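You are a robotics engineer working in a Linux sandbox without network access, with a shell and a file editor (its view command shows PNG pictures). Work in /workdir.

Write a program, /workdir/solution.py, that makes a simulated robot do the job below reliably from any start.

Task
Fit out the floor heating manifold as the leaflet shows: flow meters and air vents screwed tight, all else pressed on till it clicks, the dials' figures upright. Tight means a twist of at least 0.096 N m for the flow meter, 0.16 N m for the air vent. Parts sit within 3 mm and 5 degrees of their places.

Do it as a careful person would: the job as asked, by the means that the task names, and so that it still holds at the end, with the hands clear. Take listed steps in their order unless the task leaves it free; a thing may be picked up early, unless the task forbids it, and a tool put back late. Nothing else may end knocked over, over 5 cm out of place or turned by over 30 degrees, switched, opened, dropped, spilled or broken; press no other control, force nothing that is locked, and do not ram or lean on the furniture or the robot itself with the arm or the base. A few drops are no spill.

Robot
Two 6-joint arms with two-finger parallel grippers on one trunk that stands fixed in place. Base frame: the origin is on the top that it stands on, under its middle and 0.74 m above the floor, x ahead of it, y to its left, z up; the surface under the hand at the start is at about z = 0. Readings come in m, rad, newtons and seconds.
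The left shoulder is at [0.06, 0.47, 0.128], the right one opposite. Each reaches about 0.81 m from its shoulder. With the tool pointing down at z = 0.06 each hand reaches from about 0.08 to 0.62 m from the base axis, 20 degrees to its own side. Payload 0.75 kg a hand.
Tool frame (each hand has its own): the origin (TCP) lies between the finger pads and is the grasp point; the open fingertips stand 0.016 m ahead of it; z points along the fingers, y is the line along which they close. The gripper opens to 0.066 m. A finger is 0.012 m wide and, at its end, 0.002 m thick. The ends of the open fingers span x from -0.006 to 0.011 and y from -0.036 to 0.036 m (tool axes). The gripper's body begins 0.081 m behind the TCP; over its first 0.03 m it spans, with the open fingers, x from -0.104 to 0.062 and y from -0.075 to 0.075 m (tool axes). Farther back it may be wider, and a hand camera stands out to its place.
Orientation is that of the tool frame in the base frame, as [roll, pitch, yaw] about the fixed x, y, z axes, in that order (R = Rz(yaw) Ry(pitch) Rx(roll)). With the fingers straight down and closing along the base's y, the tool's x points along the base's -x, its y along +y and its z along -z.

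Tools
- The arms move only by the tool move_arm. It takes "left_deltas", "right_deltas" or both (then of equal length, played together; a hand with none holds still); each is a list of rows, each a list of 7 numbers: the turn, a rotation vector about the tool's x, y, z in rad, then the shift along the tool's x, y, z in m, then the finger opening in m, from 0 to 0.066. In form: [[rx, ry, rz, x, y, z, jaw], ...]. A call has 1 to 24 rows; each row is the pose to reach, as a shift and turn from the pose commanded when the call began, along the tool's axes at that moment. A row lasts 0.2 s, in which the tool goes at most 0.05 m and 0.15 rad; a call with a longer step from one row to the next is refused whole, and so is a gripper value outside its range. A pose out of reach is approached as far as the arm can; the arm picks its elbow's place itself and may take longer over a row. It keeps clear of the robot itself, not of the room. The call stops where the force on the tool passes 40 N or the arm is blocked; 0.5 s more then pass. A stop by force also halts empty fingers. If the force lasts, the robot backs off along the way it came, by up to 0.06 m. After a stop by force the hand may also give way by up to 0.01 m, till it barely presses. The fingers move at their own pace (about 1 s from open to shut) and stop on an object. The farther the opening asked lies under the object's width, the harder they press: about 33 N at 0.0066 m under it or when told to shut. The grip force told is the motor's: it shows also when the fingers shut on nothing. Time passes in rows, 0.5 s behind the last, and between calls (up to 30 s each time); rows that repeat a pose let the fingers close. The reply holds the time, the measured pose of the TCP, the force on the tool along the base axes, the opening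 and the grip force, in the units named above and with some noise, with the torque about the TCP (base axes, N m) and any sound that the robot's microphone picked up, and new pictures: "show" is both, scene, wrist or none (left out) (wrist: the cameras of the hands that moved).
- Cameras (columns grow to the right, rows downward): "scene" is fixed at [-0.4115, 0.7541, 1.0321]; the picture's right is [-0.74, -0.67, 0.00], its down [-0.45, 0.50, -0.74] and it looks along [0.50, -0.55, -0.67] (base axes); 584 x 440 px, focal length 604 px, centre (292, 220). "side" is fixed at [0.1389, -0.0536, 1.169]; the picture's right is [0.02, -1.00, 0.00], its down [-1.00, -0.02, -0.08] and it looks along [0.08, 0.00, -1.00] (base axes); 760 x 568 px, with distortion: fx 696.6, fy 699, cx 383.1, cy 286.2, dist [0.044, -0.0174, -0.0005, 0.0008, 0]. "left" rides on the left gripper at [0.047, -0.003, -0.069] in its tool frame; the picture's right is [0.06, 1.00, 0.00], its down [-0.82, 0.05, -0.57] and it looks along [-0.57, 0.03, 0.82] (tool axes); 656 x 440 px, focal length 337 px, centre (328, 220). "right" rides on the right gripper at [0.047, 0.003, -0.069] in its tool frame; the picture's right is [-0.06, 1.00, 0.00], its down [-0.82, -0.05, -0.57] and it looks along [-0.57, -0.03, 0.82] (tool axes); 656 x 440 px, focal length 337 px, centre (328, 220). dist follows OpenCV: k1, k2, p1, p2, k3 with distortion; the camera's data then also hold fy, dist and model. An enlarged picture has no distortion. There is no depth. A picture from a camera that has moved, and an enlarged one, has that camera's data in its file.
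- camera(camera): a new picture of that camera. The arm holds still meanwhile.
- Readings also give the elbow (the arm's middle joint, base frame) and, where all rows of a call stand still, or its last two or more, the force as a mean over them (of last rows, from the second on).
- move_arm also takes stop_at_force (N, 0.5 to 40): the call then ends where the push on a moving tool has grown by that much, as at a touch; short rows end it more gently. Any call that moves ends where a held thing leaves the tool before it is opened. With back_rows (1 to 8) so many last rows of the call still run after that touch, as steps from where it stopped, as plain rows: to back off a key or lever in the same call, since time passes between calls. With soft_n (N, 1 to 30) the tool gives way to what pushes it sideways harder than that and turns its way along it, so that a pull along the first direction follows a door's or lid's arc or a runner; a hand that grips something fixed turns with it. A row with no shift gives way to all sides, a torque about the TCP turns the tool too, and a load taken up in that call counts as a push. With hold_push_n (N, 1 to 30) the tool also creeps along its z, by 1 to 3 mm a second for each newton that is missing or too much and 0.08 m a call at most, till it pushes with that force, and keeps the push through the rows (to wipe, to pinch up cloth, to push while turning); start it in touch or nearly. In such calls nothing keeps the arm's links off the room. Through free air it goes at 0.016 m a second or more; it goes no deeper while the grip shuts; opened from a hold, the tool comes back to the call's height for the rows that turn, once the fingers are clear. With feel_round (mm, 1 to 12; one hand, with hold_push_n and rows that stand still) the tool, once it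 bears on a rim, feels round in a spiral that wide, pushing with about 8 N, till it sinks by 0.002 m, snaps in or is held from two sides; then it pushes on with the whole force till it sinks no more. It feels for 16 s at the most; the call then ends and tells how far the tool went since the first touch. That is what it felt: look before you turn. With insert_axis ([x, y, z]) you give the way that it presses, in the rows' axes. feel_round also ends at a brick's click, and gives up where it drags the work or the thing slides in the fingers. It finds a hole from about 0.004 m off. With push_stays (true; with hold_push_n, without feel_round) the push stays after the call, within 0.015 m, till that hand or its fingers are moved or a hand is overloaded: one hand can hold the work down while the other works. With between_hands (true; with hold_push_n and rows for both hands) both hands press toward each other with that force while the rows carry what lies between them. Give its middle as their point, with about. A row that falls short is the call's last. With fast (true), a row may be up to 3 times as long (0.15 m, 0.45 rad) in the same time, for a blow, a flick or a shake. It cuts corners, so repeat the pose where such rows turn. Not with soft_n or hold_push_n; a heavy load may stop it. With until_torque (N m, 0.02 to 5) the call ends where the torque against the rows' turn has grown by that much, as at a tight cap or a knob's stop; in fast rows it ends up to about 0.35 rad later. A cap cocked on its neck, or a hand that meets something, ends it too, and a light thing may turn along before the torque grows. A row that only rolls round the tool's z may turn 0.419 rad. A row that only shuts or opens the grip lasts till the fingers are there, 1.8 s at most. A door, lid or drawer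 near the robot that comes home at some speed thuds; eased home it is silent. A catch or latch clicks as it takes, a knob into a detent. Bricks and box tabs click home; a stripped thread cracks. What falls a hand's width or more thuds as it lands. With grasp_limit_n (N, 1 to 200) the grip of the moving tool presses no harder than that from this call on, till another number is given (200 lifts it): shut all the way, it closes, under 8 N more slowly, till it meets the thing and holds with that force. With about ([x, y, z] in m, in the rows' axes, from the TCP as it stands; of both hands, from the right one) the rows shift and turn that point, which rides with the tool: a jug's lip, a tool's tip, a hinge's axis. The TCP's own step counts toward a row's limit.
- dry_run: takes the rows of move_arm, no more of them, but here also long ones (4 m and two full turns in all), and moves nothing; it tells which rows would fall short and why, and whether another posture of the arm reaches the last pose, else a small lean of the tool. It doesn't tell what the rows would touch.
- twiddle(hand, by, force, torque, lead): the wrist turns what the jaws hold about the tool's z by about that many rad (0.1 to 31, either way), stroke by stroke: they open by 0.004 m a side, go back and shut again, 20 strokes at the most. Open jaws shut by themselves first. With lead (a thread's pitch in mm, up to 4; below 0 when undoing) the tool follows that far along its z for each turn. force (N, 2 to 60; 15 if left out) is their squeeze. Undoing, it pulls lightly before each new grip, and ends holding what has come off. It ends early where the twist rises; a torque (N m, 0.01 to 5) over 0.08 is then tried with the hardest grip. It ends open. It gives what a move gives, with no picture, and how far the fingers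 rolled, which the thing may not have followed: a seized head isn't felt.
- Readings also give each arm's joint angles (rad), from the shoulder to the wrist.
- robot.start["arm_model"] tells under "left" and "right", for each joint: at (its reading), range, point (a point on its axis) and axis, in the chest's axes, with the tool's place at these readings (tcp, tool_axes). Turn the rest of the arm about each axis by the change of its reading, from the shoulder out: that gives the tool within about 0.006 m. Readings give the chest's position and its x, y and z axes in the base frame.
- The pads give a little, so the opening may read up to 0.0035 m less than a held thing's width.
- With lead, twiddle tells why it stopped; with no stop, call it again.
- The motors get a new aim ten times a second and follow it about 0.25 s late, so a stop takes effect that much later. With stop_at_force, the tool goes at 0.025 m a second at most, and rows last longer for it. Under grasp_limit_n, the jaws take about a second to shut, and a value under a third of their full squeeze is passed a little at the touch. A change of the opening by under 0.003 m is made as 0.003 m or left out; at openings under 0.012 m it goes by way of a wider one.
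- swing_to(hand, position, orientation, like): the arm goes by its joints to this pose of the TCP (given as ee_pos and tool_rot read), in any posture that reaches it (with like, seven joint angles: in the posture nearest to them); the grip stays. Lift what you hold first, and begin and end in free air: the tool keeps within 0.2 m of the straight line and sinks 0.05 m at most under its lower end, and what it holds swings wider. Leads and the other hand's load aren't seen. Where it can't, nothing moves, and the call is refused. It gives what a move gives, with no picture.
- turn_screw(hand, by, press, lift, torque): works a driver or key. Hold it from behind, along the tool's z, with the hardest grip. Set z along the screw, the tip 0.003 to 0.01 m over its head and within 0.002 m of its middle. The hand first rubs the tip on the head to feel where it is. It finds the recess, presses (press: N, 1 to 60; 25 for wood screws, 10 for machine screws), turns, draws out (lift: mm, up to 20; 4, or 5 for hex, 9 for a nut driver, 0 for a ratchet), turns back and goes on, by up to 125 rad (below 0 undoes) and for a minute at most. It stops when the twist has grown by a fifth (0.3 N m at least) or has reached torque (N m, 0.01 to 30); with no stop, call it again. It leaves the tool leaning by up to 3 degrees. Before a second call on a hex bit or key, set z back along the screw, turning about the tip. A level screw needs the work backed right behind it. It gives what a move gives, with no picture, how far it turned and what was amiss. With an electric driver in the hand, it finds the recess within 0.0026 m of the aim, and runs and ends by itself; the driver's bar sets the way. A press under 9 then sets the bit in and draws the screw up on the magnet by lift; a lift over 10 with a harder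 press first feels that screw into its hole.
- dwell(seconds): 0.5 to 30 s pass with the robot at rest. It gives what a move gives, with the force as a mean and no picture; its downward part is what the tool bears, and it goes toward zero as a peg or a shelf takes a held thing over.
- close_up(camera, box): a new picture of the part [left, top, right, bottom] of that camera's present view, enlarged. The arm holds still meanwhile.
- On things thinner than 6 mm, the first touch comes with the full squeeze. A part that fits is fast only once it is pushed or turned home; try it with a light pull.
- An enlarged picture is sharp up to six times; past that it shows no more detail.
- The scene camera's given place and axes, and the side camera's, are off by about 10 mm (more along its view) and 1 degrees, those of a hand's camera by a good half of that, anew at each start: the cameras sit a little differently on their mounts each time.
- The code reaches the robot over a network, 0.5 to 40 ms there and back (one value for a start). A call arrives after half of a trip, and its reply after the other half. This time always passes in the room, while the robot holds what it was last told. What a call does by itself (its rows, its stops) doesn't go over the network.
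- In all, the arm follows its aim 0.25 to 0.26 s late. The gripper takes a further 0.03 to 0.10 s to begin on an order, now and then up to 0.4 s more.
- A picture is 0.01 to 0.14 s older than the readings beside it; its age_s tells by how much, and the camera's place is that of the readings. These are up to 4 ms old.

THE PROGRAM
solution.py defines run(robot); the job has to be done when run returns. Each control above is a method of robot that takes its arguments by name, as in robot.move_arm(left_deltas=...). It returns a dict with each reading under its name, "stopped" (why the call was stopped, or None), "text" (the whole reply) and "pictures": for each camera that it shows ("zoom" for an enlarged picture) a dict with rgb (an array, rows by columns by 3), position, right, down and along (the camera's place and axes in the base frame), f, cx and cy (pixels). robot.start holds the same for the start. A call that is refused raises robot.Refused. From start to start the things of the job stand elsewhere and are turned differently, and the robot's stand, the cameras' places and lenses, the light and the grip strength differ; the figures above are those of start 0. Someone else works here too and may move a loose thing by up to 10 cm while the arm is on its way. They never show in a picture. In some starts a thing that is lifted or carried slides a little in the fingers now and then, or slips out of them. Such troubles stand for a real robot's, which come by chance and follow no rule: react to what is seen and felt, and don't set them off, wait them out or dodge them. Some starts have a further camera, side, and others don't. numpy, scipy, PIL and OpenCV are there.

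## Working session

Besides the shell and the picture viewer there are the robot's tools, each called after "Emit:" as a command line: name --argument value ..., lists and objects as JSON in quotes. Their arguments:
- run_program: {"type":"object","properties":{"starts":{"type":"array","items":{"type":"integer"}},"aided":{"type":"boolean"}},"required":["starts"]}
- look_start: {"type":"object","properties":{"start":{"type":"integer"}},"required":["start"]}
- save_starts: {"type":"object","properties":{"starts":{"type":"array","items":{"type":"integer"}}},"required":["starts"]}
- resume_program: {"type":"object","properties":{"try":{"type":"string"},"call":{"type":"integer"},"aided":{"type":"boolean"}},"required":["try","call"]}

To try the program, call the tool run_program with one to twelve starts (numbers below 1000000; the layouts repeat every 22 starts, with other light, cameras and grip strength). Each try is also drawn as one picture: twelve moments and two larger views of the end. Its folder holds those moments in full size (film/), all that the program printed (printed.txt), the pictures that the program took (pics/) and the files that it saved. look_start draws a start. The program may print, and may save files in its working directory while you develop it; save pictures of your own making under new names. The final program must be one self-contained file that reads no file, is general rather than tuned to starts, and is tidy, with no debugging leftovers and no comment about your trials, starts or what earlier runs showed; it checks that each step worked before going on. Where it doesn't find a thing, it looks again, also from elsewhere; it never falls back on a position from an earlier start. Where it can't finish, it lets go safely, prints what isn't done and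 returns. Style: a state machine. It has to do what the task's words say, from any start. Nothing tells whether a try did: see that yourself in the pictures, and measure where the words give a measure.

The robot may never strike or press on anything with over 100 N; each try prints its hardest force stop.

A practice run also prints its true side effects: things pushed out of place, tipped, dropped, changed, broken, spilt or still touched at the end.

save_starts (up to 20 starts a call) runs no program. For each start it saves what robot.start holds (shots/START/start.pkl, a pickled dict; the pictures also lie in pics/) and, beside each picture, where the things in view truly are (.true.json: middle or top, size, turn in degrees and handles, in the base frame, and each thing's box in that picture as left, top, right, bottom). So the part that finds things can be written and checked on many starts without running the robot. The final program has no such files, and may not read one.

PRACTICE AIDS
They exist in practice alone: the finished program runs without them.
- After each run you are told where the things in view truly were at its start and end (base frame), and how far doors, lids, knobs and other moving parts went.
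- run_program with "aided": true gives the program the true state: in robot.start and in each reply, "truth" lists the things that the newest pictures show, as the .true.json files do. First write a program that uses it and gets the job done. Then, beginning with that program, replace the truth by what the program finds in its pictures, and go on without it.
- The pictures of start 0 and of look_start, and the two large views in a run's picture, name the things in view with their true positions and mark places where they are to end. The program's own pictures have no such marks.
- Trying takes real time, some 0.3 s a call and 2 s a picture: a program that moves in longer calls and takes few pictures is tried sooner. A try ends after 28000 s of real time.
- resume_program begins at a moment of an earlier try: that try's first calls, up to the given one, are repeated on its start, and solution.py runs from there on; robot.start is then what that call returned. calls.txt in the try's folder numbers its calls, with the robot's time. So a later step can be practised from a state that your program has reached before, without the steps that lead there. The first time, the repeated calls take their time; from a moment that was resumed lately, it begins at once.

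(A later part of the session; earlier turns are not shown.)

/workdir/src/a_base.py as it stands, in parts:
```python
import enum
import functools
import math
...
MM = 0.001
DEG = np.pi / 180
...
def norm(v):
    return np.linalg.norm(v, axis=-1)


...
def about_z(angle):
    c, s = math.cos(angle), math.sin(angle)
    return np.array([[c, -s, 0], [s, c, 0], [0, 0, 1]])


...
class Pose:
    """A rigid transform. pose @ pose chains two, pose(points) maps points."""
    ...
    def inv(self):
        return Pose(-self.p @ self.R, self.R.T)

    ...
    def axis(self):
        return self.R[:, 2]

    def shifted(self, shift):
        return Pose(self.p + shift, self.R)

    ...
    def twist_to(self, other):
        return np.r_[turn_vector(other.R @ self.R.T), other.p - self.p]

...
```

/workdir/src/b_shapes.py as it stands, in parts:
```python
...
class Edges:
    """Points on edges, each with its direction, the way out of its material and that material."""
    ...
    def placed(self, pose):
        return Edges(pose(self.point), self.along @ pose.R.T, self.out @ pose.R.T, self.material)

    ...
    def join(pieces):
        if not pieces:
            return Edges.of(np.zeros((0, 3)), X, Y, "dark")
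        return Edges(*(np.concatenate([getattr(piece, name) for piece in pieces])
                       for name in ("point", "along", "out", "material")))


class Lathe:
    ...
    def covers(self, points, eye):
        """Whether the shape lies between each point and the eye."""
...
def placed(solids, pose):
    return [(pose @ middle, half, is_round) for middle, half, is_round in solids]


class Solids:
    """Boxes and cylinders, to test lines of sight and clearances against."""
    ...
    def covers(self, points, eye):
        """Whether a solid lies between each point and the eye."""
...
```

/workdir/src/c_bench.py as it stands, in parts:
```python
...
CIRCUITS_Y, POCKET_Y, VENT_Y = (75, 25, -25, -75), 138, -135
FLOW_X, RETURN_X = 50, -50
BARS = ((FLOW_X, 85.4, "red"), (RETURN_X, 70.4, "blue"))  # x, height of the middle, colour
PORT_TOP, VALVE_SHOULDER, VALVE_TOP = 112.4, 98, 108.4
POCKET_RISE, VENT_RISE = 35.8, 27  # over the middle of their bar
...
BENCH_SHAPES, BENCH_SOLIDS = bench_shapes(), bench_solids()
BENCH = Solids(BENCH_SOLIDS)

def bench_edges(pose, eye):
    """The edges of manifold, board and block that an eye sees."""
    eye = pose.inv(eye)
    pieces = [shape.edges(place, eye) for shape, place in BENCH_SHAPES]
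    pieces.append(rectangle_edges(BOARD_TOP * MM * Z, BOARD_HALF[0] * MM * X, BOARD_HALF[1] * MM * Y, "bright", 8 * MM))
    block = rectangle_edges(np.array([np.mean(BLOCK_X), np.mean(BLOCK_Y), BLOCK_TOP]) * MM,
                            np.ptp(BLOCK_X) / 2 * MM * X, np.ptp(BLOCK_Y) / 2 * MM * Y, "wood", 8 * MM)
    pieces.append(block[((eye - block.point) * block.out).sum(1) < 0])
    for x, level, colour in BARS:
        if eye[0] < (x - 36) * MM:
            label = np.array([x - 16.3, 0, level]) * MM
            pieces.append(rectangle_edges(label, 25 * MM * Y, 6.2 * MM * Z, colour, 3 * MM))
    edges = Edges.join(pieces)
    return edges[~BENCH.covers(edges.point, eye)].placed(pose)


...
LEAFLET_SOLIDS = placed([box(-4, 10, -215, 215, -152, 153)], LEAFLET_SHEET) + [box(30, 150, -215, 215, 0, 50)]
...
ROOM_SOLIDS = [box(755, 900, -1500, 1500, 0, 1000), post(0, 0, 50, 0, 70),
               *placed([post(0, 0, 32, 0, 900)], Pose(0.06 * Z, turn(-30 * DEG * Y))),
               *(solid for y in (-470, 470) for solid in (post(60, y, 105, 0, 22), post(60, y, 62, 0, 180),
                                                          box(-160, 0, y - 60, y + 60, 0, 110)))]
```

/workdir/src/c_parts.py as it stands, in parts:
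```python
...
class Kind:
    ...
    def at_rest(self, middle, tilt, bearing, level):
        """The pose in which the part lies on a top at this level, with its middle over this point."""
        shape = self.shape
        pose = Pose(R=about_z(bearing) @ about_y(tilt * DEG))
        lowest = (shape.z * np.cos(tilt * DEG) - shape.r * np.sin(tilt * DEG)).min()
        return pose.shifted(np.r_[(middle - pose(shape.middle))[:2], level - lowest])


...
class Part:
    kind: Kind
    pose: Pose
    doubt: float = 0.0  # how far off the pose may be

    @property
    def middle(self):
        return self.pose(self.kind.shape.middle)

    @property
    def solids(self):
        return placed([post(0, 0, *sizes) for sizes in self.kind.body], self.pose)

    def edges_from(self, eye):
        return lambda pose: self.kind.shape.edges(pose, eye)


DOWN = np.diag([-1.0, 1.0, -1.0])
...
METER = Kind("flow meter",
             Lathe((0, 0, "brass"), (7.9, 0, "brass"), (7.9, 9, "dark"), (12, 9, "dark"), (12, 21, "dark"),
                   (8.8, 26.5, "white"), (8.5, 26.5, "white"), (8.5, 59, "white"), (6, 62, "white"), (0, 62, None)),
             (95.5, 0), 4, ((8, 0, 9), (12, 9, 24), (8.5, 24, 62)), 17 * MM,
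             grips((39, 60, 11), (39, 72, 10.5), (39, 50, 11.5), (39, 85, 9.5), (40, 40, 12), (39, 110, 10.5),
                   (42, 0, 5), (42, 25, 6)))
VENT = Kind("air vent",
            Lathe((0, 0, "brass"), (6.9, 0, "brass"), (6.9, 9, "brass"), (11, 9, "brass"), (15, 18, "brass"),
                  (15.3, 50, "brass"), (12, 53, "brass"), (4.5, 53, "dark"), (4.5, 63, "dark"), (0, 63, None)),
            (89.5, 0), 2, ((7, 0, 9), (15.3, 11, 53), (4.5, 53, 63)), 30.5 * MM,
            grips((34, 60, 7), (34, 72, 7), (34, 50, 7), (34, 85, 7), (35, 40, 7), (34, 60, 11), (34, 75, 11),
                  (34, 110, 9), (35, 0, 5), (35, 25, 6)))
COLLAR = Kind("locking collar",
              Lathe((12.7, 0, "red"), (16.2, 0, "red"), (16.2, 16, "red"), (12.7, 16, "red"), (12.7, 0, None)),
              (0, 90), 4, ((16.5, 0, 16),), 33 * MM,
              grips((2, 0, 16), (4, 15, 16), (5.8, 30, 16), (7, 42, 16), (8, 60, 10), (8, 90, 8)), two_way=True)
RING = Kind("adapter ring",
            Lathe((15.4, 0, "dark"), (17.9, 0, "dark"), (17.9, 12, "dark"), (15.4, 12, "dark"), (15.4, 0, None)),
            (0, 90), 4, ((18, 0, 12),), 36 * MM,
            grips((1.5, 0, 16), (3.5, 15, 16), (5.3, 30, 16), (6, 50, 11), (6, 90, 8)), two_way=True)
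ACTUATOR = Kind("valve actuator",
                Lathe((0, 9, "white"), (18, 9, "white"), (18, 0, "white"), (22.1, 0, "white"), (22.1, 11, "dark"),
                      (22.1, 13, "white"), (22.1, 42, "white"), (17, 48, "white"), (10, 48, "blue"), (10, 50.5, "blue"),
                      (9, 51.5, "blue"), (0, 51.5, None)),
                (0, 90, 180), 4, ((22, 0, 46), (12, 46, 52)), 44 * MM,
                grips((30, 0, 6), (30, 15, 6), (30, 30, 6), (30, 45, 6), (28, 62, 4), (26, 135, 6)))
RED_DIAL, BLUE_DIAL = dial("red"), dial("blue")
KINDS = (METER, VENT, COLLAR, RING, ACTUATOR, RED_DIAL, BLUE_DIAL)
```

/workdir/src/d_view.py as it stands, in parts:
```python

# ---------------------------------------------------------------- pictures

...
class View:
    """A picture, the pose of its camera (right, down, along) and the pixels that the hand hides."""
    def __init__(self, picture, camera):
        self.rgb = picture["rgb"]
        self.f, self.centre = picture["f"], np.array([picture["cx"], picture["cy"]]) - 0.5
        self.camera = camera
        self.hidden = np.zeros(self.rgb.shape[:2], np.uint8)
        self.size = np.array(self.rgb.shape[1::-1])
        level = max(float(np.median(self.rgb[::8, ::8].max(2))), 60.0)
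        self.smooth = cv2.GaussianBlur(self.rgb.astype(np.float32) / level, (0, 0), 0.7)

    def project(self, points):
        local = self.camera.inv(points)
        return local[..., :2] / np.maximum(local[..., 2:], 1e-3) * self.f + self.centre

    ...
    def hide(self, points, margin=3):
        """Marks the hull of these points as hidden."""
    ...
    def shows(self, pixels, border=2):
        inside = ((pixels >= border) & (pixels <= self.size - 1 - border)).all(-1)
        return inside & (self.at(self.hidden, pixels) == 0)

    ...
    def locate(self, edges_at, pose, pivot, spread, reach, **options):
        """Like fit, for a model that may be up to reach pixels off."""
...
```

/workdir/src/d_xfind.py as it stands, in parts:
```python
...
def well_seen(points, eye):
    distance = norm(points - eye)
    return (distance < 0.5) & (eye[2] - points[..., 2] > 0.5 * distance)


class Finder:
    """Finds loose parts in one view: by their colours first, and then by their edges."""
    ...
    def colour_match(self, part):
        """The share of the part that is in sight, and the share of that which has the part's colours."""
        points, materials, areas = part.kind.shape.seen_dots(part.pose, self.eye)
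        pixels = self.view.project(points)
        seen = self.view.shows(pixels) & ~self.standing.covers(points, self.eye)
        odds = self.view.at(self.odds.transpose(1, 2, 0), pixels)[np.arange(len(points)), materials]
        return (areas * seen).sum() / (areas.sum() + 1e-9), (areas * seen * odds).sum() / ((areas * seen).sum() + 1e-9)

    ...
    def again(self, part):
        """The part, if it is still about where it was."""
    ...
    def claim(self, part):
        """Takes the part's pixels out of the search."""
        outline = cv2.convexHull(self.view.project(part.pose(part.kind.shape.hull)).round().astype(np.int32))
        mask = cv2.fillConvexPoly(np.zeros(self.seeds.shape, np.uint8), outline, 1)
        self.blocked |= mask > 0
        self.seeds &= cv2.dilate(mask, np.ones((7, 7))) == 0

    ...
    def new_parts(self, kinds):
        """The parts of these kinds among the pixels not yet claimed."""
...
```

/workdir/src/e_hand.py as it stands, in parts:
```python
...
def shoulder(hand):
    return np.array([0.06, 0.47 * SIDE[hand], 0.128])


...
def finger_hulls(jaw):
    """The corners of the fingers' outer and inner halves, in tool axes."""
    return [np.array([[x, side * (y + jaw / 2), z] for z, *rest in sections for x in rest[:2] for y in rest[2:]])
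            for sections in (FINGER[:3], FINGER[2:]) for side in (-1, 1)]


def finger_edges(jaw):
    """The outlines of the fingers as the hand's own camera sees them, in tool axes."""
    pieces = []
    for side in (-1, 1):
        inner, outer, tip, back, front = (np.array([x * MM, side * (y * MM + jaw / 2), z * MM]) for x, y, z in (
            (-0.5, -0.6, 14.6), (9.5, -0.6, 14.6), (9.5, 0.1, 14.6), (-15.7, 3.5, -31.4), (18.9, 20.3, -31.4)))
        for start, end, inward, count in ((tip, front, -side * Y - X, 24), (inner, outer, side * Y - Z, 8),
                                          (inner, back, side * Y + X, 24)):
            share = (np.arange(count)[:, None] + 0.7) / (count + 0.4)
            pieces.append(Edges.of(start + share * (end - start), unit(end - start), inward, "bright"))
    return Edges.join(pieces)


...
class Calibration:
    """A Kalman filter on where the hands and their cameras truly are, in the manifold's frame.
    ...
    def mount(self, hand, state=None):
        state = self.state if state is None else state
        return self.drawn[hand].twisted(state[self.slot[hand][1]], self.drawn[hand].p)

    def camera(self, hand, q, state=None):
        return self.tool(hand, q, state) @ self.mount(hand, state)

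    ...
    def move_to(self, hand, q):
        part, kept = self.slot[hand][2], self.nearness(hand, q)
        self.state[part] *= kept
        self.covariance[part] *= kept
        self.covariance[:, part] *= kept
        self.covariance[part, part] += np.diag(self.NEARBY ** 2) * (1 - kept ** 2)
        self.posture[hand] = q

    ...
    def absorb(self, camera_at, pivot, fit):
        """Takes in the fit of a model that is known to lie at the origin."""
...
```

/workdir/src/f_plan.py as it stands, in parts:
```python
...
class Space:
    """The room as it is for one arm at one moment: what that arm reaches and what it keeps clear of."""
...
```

```bash
cd /workdir; cat > src/h_room.py <<'E'


# ---------------------------------------------------------------- what is known of the room

@dataclass(eq=False)
class Seat:
    """A place on the manifold. The heights are those of the lower end of its part."""
    name: str
    kind: Kind
    spot: np.ndarray
    home: float          # when it is fitted
    entered: float       # when it rests in the seat, not yet pressed or screwed
    gate: float          # when it stands on the seat's rim
    mouth: float         # when it is just free of the seat
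    torque: float = 0.0  # the twist that makes it tight, if it is screwed
    filled: bool = False
    done: bool = False
    tries: int = 0

    def at(self, height, spin=0.0):
        return Pose(self.spot + height * Z, about_z(spin))

    @property
    def part(self):
        return Part(self.kind, self.at(self.home if self.done else self.entered))


def leaflet_seats():
    """All seats, in the order of the leaflet's steps."""
    def seat(where, kind, x, y, home, travel, gate, mouth=None, torque=0.0):
        heights = np.array([home, home + travel, gate, mouth or gate]) * MM
        return Seat(f"{kind.name} {where}", kind, np.array([x, y, 0]) * MM, *heights, torque)

    circuits = list(enumerate(CIRCUITS_Y, 1))
    bars = list(zip(("on the flow bar", "on the return bar"), BARS, (RED_DIAL, BLUE_DIAL)))
    return [*(seat(n, METER, FLOW_X, y, PORT_TOP - 9, 4, PORT_TOP, torque=0.096) for n, y in circuits),
            *(seat(n, COLLAR, FLOW_X, y, PORT_TOP, 2, PORT_TOP + 12, PORT_TOP + 53) for n, y in circuits),
            *(seat(bar, VENT, x, VENT_Y, level + VENT_RISE - 9, 4, level + VENT_RISE, torque=0.16)
              for bar, (x, level, _), _ in bars),
            *(seat(n, RING, RETURN_X, y, VALVE_SHOULDER, 2, VALVE_TOP) for n, y in circuits),
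            *(seat(n, ACTUATOR, RETURN_X, y, VALVE_SHOULDER + 4, 2, VALVE_SHOULDER + 12) for n, y in circuits),
            *(seat(bar, kind, x, POCKET_Y, level + POCKET_RISE - 16, 2, level + POCKET_RISE)
              for bar, (x, level, _), kind in bars)]


class Room:
    """The arms, the seats, the loose parts and the part in the hand, all in the manifold's frame."""

    def __init__(self, robot):
        self.robot, self.calibration = robot, Calibration(robot.start)
        self.arms = [Arm(robot, hand, self.calibration) for hand in HANDS]
        self.seats, self.loose = leaflet_seats(), []
        self.leaflet = Pose(0.2 * X)
        self.held = None  # a part, posed in the axes of the tool that holds it
        self.cells = np.array([(x, y, 0.015) for x in np.arange(-0.46, 0.48, 0.025) for y in np.arange(-0.8, 0.86, 0.025)])
        self.interest = np.zeros(len(self.cells))
        for arm in self.arms:
            self.sight_fingers(arm, robot.start["pictures"][arm.hand])

    def on_table(self, points):
        x, y, _ = np.moveaxis(self.calibration.bench()(points), -1, 0)
        return (x > -0.1) & (x < 0.74) & (np.abs(y) < 0.72)

    def standing(self, arm):
        """The solids that are no loose parts, as they are to this arm."""
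        return (BENCH_SOLIDS + placed(ROOM_SOLIDS, self.calibration.bench().inv) + placed(LEAFLET_SOLIDS, self.leaflet)
                + [solid for other in self.arms if other is not arm for solid in other.solids])

    def part_solids(self, without=()):
        return ([solid for seat in self.seats if seat.filled and seat not in without for solid in seat.part.solids]
                + [solid for part in self.loose if part not in without for solid in part.solids])

    def space(self, arm, *without):
        """The room for an arm to move in, without these parts and seats, the other arm being at rest."""
        return Space(arm, self.standing(arm)[:-len(arm.solids)] + self.part_solids(without))

    def sight_fingers(self, arm, picture):
        """Finds how the camera sits on the hand from where it sees the fingers."""
        mount_at, pivot = functools.partial(self.calibration.mount, arm.hand), np.zeros(3)
        fit = View(picture, mount_at()).locate(finger_edges(arm.jaw).placed, Pose(), pivot,
                                               self.calibration.spread(mount_at, pivot), 60, scales=(0.9, 0.95, 1, 1.05, 1.1))
        if fit.share > 0.6:
            self.calibration.absorb(mount_at, pivot, fit)

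    def look(self, arm):
        """A new view from this hand. What it shows of the manifold corrects the calibration."""
        picture = self.robot.camera(camera=arm.hand)["pictures"][arm.hand]
        self.calibration.move_to(arm.hand, arm.q)
        camera_at = functools.partial(self.calibration.camera, arm.hand, arm.q)
        view = View(picture, camera_at())
        for hull in finger_hulls(arm.jaw):
            view.hide(arm.tool(hull), 3)
        fingers = view.hidden.copy()
        if self.held:
            view.hide((arm.tool @ self.held.pose)(self.held.kind.shape.hull), 8)
        pivot = view.camera(0.2 * Z)
        spread = self.calibration.spread(camera_at, pivot)
        reach = 3 * norm(spread[3:]).max() * view.f / 0.2
        edges_at = functools.partial(self.landmarks, arm, view.camera.p)
        if reach > 14:
            fit = view.locate(edges_at, Pose(), pivot, spread, min(reach, 250), turns=(-0.08, 0, 0.08),
                              scales=(0.93, 1, 1.07), shrink=3)
        else:
            fit = view.fit(edges_at, Pose(), pivot, spread, (10, 3))
        view.anchored = fit.count > (300 if reach > 40 else 100) and fit.share > (0.68 if reach > 40 else 0.5)
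        if view.anchored:
            self.calibration.absorb(camera_at, pivot, fit)
        view.camera, view.hidden = camera_at(), fingers
        return view

    def landmarks(self, arm, eye, pose):
        """The edges of the manifold and of the parts fitted to it."""
        local = pose.inv(eye)
        edges = Edges.join([bench_edges(local), *(seat.kind.shape.edges(seat.part.pose, local, 2.5 * MM)
                                                  for seat in self.seats if seat.done)])
        return edges[~Solids(self.standing(arm) + self.part_solids()).covers(edges.point, local)].placed(pose)

    def finder(self, arm, view):
        return Finder(view, self.standing(arm) + self.part_solids(self.loose), self.on_table)

    def missing(self, kind):
        """How many parts of this kind are not accounted for."""
        return (kind.count - sum(seat.filled for seat in self.seats if seat.kind is kind)
                - sum(part.kind is kind for part in self.loose))

    def scan(self, arm, view):
        """Brings the list of loose parts up to date with a view."""
        finder = self.finder(arm, view)
        for part in sorted(self.loose, key=lambda part: norm(part.middle - finder.eye)):
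            in_sight = finder.colour_match(part)[0] * well_seen(part.middle, finder.eye)
            found = finder.again(part) if in_sight > 0.35 else None
            if found:
                finder.claim(found)
                if found.doubt < 1.5 * part.doubt or norm(found.middle - part.middle) > 12 * MM:
                    part.pose, part.doubt = found.pose, found.doubt
            elif in_sight > 0.75 and norm(part.middle - finder.eye) < 0.4:
                self.lose(part)
        kinds = [kind for kind in KINDS if not all(seat.filled for seat in self.seats if seat.kind is kind)]
        for found in finder.new_parts(kinds):
            twins = [part for part in self.loose if norm((part.middle - found.middle)[:2]) < 16 * MM + part.doubt / 2]
            if all(found.doubt < twin.doubt for twin in twins):
                self.loose = [part for part in self.loose if part not in twins] + [found]
        seen = self.sees(view, finder.standing, self.cells)
        self.interest[seen] *= np.where(norm(self.cells[seen] - finder.eye) < 0.4, 0.03, 0.3)

    def lose(self, part):
        """Strikes a part off the list and marks the table round it as worth a look."""
        self.loose = [other for other in self.loose if other is not part]
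        self.wonder(part.middle)

    def wonder(self, point=None):
        """Makes the whole table worth a look, and the more so near this point."""
        open_ground = self.on_table(self.cells)
        open_ground &= Solids(self.standing(self.arms[0])[2:-4]).gaps(self.cells).min(0) > 0.01
        x, y, _ = self.calibration.bench()(self.cells).T
        likely = np.where((x > 0) & (y < 0.48) & (y > -0.63), 1, 0.25)
        near = 0 if point is None else 8 * np.exp(-(norm((self.cells - point)[:, :2]) / 0.13) ** 2)
        self.interest = np.maximum(self.interest, (likely + near) * open_ground)

    @staticmethod
    def sees(view, solids, points):
        """Which of these points a view shows well enough to find a part there."""
        seen = well_seen(points, view.camera.p)
        for shift in (X, -X, Y, -Y):
            seen &= view.shows(view.project(points + 0.018 * shift))
        seen[seen] = ~solids.covers(points[seen], view.camera.p)
        return seen

    def vantage(self, arms, centre, distance, points, weights):
        """The arm and the posture from which most of these weighted points can be seen, or None."""
        best = (0, None, None)
        keep = (weights > 0.02 * weights.max()) & (norm(points - centre) < 0.4)
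        for arm in arms:
            solids = Solids(self.standing(arm)[:-4] + self.part_solids(self.loose))
            view = View(self.robot.start["pictures"][arm.hand], self.calibration.mount(arm.hand))
            for hull in finger_hulls(JAW_OPEN):
                view.hide(hull)

            def worth(camera):
                view.camera = camera
                return weights[keep] @ self.sees(view, solids, points[keep])

            best = max(best, (*self.space(arm).vantage(centre, distance, worth), arm), key=lambda option: option[0])
        return best[:0:-1] if best[0] else None

    def next_vantage(self):
        """Where to look next for loose parts."""
        while self.interest.max() > 0.01:
            near = norm(self.cells[:, None, :2] - self.cells[None, self.interest > 0.01, :2]) < 0.13
            centre = self.cells[((near @ self.interest[self.interest > 0.01]) * self.interest ** 0.25).argmax()]
            found = (self.vantage(self.arms, centre, 0.33, self.cells, self.interest)
                     or self.vantage(self.arms, centre, 0.22, self.cells, self.interest))
            self.interest[norm(self.cells - centre) < 0.06] *= 0.4 if found else 0
            if found:
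                return found
        return None

    def sight_held(self, arm, view):
        """Finds how the part lies in the fingers. Tells whether it was seen."""
        shape, pose = self.held.kind.shape, arm.tool @ self.held.pose
        for doubt, options in ((1, {}), (2.5, {"turns": (-0.3, -0.15, 0, 0.15, 0.3), "scales": (0.88, 1, 1.13)})):
            spread = np.diag([1.5 * DEG, 4 * DEG * doubt, 1.5 * DEG, 2.5 * MM * doubt, 0.8 * MM, 2.5 * MM * doubt])
            fit = view.locate(lambda there: shape.edges(there, view.camera.p), pose, pose(shape.middle),
                              np.kron(np.eye(2), arm.tool.R) @ spread, 20 * doubt, **options)
            if fit.share > 0.55 or doubt > 1 and fit.share > 0.4:
                self.held.pose = arm.tool.inv @ fit.pose
                return True
        return False

    def sight_seated(self, arm, view, seat, height):
        """The pose of the part in a seat, expected at this height, or None if it is not seen there."""
        others = Solids(self.standing(arm) + self.part_solids([seat]))

        def edges_at(pose):
            edges = seat.kind.shape.edges(pose, view.camera.p)
            return edges[~others.covers(edges.point, view.camera.p)]

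        spread = np.diag([2 * DEG, 2 * DEG, 0.01 * DEG, 0.6 * MM, 0.6 * MM, 3 * MM])
        fit = view.locate(edges_at, seat.at(height), seat.at(height).p, spread, 16)
        return fit.pose if fit.share > 0.45 else None
E
python3 - <<'E'
s=open('/workdir/src/c_bench.py').read()
s=s.replace('''def bench_edges(pose, eye):
    """The edges of manifold, board and block that an eye sees."""
    eye = pose.inv(eye)
''','''def bench_edges(eye):
    """The edges of manifold, board and block that face an eye."""
''').replace('''    edges = Edges.join(pieces)
    return edges[~BENCH.covers(edges.point, eye)].placed(pose)
''','''    return Edges.join(pieces)
''')
open('/workdir/src/c_bench.py','w').write(s)
s=open('/workdir/src/c_parts.py').read()
s=s.replace('''
    def edges_from(self, eye):
        return lambda pose: self.kind.shape.edges(pose, eye)
''','').replace('''may be

    @property
    def middle''','''may be
    read: bool = False  # for a dial: whether the pose's x is known to be the top of its figures

    @property
    def middle''')
open('/workdir/src/c_parts.py','w').write(s)
s=open('/workdir/src/d_view.py').read()
s=s.replace("        self.camera = camera\n","        self.camera, self.anchored = camera, False\n")
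open('/workdir/src/d_view.py','w').write(s)
E
cat > src/i_choose.py <<'E'


# ---------------------------------------------------------------- choosing grips

SPINS = np.arange(36) * 10 * DEG
GOOD, BEARABLE = 2 * MM, -4 * MM
STAND_OFF, HOVER, PLAY = 45 * MM, 10 * MM, 8 * MM


def backed(tool, distance):
    return tool.shifted(-distance * tool.axis)


def best_spin(rate, spins=SPINS):
    """The best rating and its spin. rate(spin, floor) may give up once it is under the floor."""
    best = (BEARABLE, None)
    for spin in spins:
        if (score := rate(spin, best[0])) > best[0]:
            best = (score, spin)
    return best


@dataclass
class Pick:
    arm: Arm
    part: Part
    grip: Pose
    spin: float
    score: float

    @property
    def tool(self):
        return self.part.pose @ Pose(R=about_z(self.spin)) @ self.grip


class Chooser:
    """Chooses arms, parts, grips and seats for one kind of part, in the room as it is now."""

    def __init__(self, room, kind, spoilt=()):
        """spoilt: picks that have failed, and that are the last resort."""
        self.room, self.kind, self.spoilt = room, kind, spoilt
        self.seats = [seat for seat in room.seats if seat.kind is kind and not seat.filled]
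        self.space = functools.cache(room.space)
        self.seat_for = functools.cache(self.seat_for)

    def rate_pick(self, arm, part, grip, spin, floor):
        tool = part.pose @ Pose(R=about_z(spin)) @ grip
        if tool.axis[2] > -0.5:
            return -math.inf
        failures = sum(pick.arm is arm and norm(pick.tool.p - tool.p) < 0.01 and norm(pick.tool.twist_to(tool)[:3]) < 0.4
                       for pick in self.spoilt)
        tools = [tool, backed(tool, STAND_OFF), tool.shifted(0.035 * Z)]
        return self.space(arm, part).rate(tools, self.kind.width + PLAY, floor) - 2 * MM * failures

    def rate_put(self, arm, seat, grip, spin, floor):
        tools = [seat.at(height, spin) @ grip for height in (seat.home, seat.mouth + HOVER)]
        return self.space(arm).rate([*tools, backed(tools[0], STAND_OFF)], self.kind.width + PLAY, floor)

    def seat_for(self, arm, grip, spins=tuple(SPINS)):
        """The rating, spin and seat for a part in this grip. Far seats come first, as near parts would bar the way."""
        home = self.room.calibration.bench().inv(shoulder(arm.hand))
        best = (BEARABLE, None, None)
        for seat in sorted(self.seats, key=lambda seat: seat.tries - norm(seat.spot - home)):
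            score, spin = best_spin(functools.partial(self.rate_put, arm, seat, grip), spins)
            if score > best[0]:
                best = (score, spin, seat)
            if best[0] > GOOD:
                break
        return best

    def candidates(self, parts):
        pairs = [(arm, part) for arm in self.room.arms for part in parts]
        bench = self.room.calibration.bench()
        distance = {pair: norm(bench(pair[1].middle) - shoulder(pair[0].hand)) for pair in pairs}
        return [(*pair, grip) for grip in self.kind.grips for pair in sorted(pairs, key=distance.get) if distance[pair] < 0.8]

    def direct(self, parts):
        """The best pick from which a part goes straight to a seat, or None."""
        best = None
        for arm, part, grip in self.candidates(parts):
            def rate(spin, floor):
                score = self.rate_pick(arm, part, grip, spin, floor)
                if part.read and score > floor:
                    return min(score, self.seat_for(arm, grip, (spin,))[0])
                return score

            if self.seat_for(arm, grip)[0] > (best.score if best else BEARABLE):
                score, spin = best_spin(rate)
                score = min(score, self.seat_for(arm, grip)[0])
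                if score > (best.score + 0.5 * MM if best else BEARABLE):
                    best = Pick(arm, part, grip, spin, score)
                if score > GOOD:
                    break
        return best

    def by_way_of_table(self, parts):
        """The best pick from which a part can be laid down where a direct pick gets it, or None."""
        picks = []
        for arm, part, grip in self.candidates(parts):
            score, spin = best_spin(functools.partial(self.rate_pick, arm, part, grip))
            if spin is not None:
                picks.append(Pick(arm, part, grip, spin, score))
            if sum(pick.score > GOOD for pick in picks) >= 4:
                break
        picks.sort(key=lambda pick: -min(pick.score, GOOD))
        return next((pick for pick in picks[:8] if self.stage(pick.arm, pick.grip, pick.part)), None)

    def choose(self):
        parts = [part for part in self.room.loose if part.kind is self.kind]
        direct = self.direct(parts)
        if direct and direct.score > 0:
            return direct
        relay = self.by_way_of_table(parts)
        return relay if relay and (not direct or relay.score > direct.score + 2 * MM) else direct

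    def free_spots(self, *without):
        """Open places on the table, those that both arms reach best first."""
        cells = self.room.cells[self.room.on_table(self.room.cells)]
        gaps = Solids(self.room.standing(self.room.arms[0])[:-4] + self.room.part_solids(without)).gaps(cells).min(0)
        base = self.room.calibration.bench()(cells)
        cost = np.max([norm(base - shoulder(hand)) for hand in HANDS], 0) - 2 * np.minimum(gaps, 0.07)
        spots = []
        for k in np.argsort(cost):
            if gaps[k] > 0.04 and base[k, 0] > 0.05 and all(norm(cells[k] - spot) > 0.06 for spot in spots):
                spots.append(cells[k])
                yield cells[k]

    def stage(self, arm, grip, part=None, anywhere=False):
        """Where to lay down a part in this grip so that a direct pick gets it: that part and the tool's pose, or None."""
        space, kind, tested = self.space(arm, part), self.kind, 0
        for spot in itertools.islice(self.free_spots(part), 40 if anywhere else 8):
            for tilt, lift in itertools.product(kind.rests[:2], (1 * MM, 6 * MM)):
                for bearing in np.arange(0, 360, 45 if tilt else 360) * DEG:
                    laid = Part(kind, kind.at_rest(spot, tilt, bearing, 0))

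                    def tool_at(spin):
                        return laid.pose.shifted(lift * Z) @ Pose(R=about_z(spin)) @ grip

                    def rate(spin, floor):
                        tool = tool_at(spin)
                        if tool.axis[2] > -0.4:
                            return -math.inf
                        return space.rate([tool, backed(tool, STAND_OFF), tool.shifted(0.035 * Z)], kind.width + PLAY, floor)

                    score, spin = best_spin(rate)
                    if score > 0:
                        onward = None if anywhere else self.direct([laid])
                        if anywhere or onward and onward.score > (GOOD if tested < 8 else 0):
                            return laid, tool_at(spin)
                        if (tested := tested + 1) > 24:
                            return None
        return None
E
sed -i 's/^import functools$/import functools\nimport itertools/' src/a_base.py
```

```text
(no output)
```

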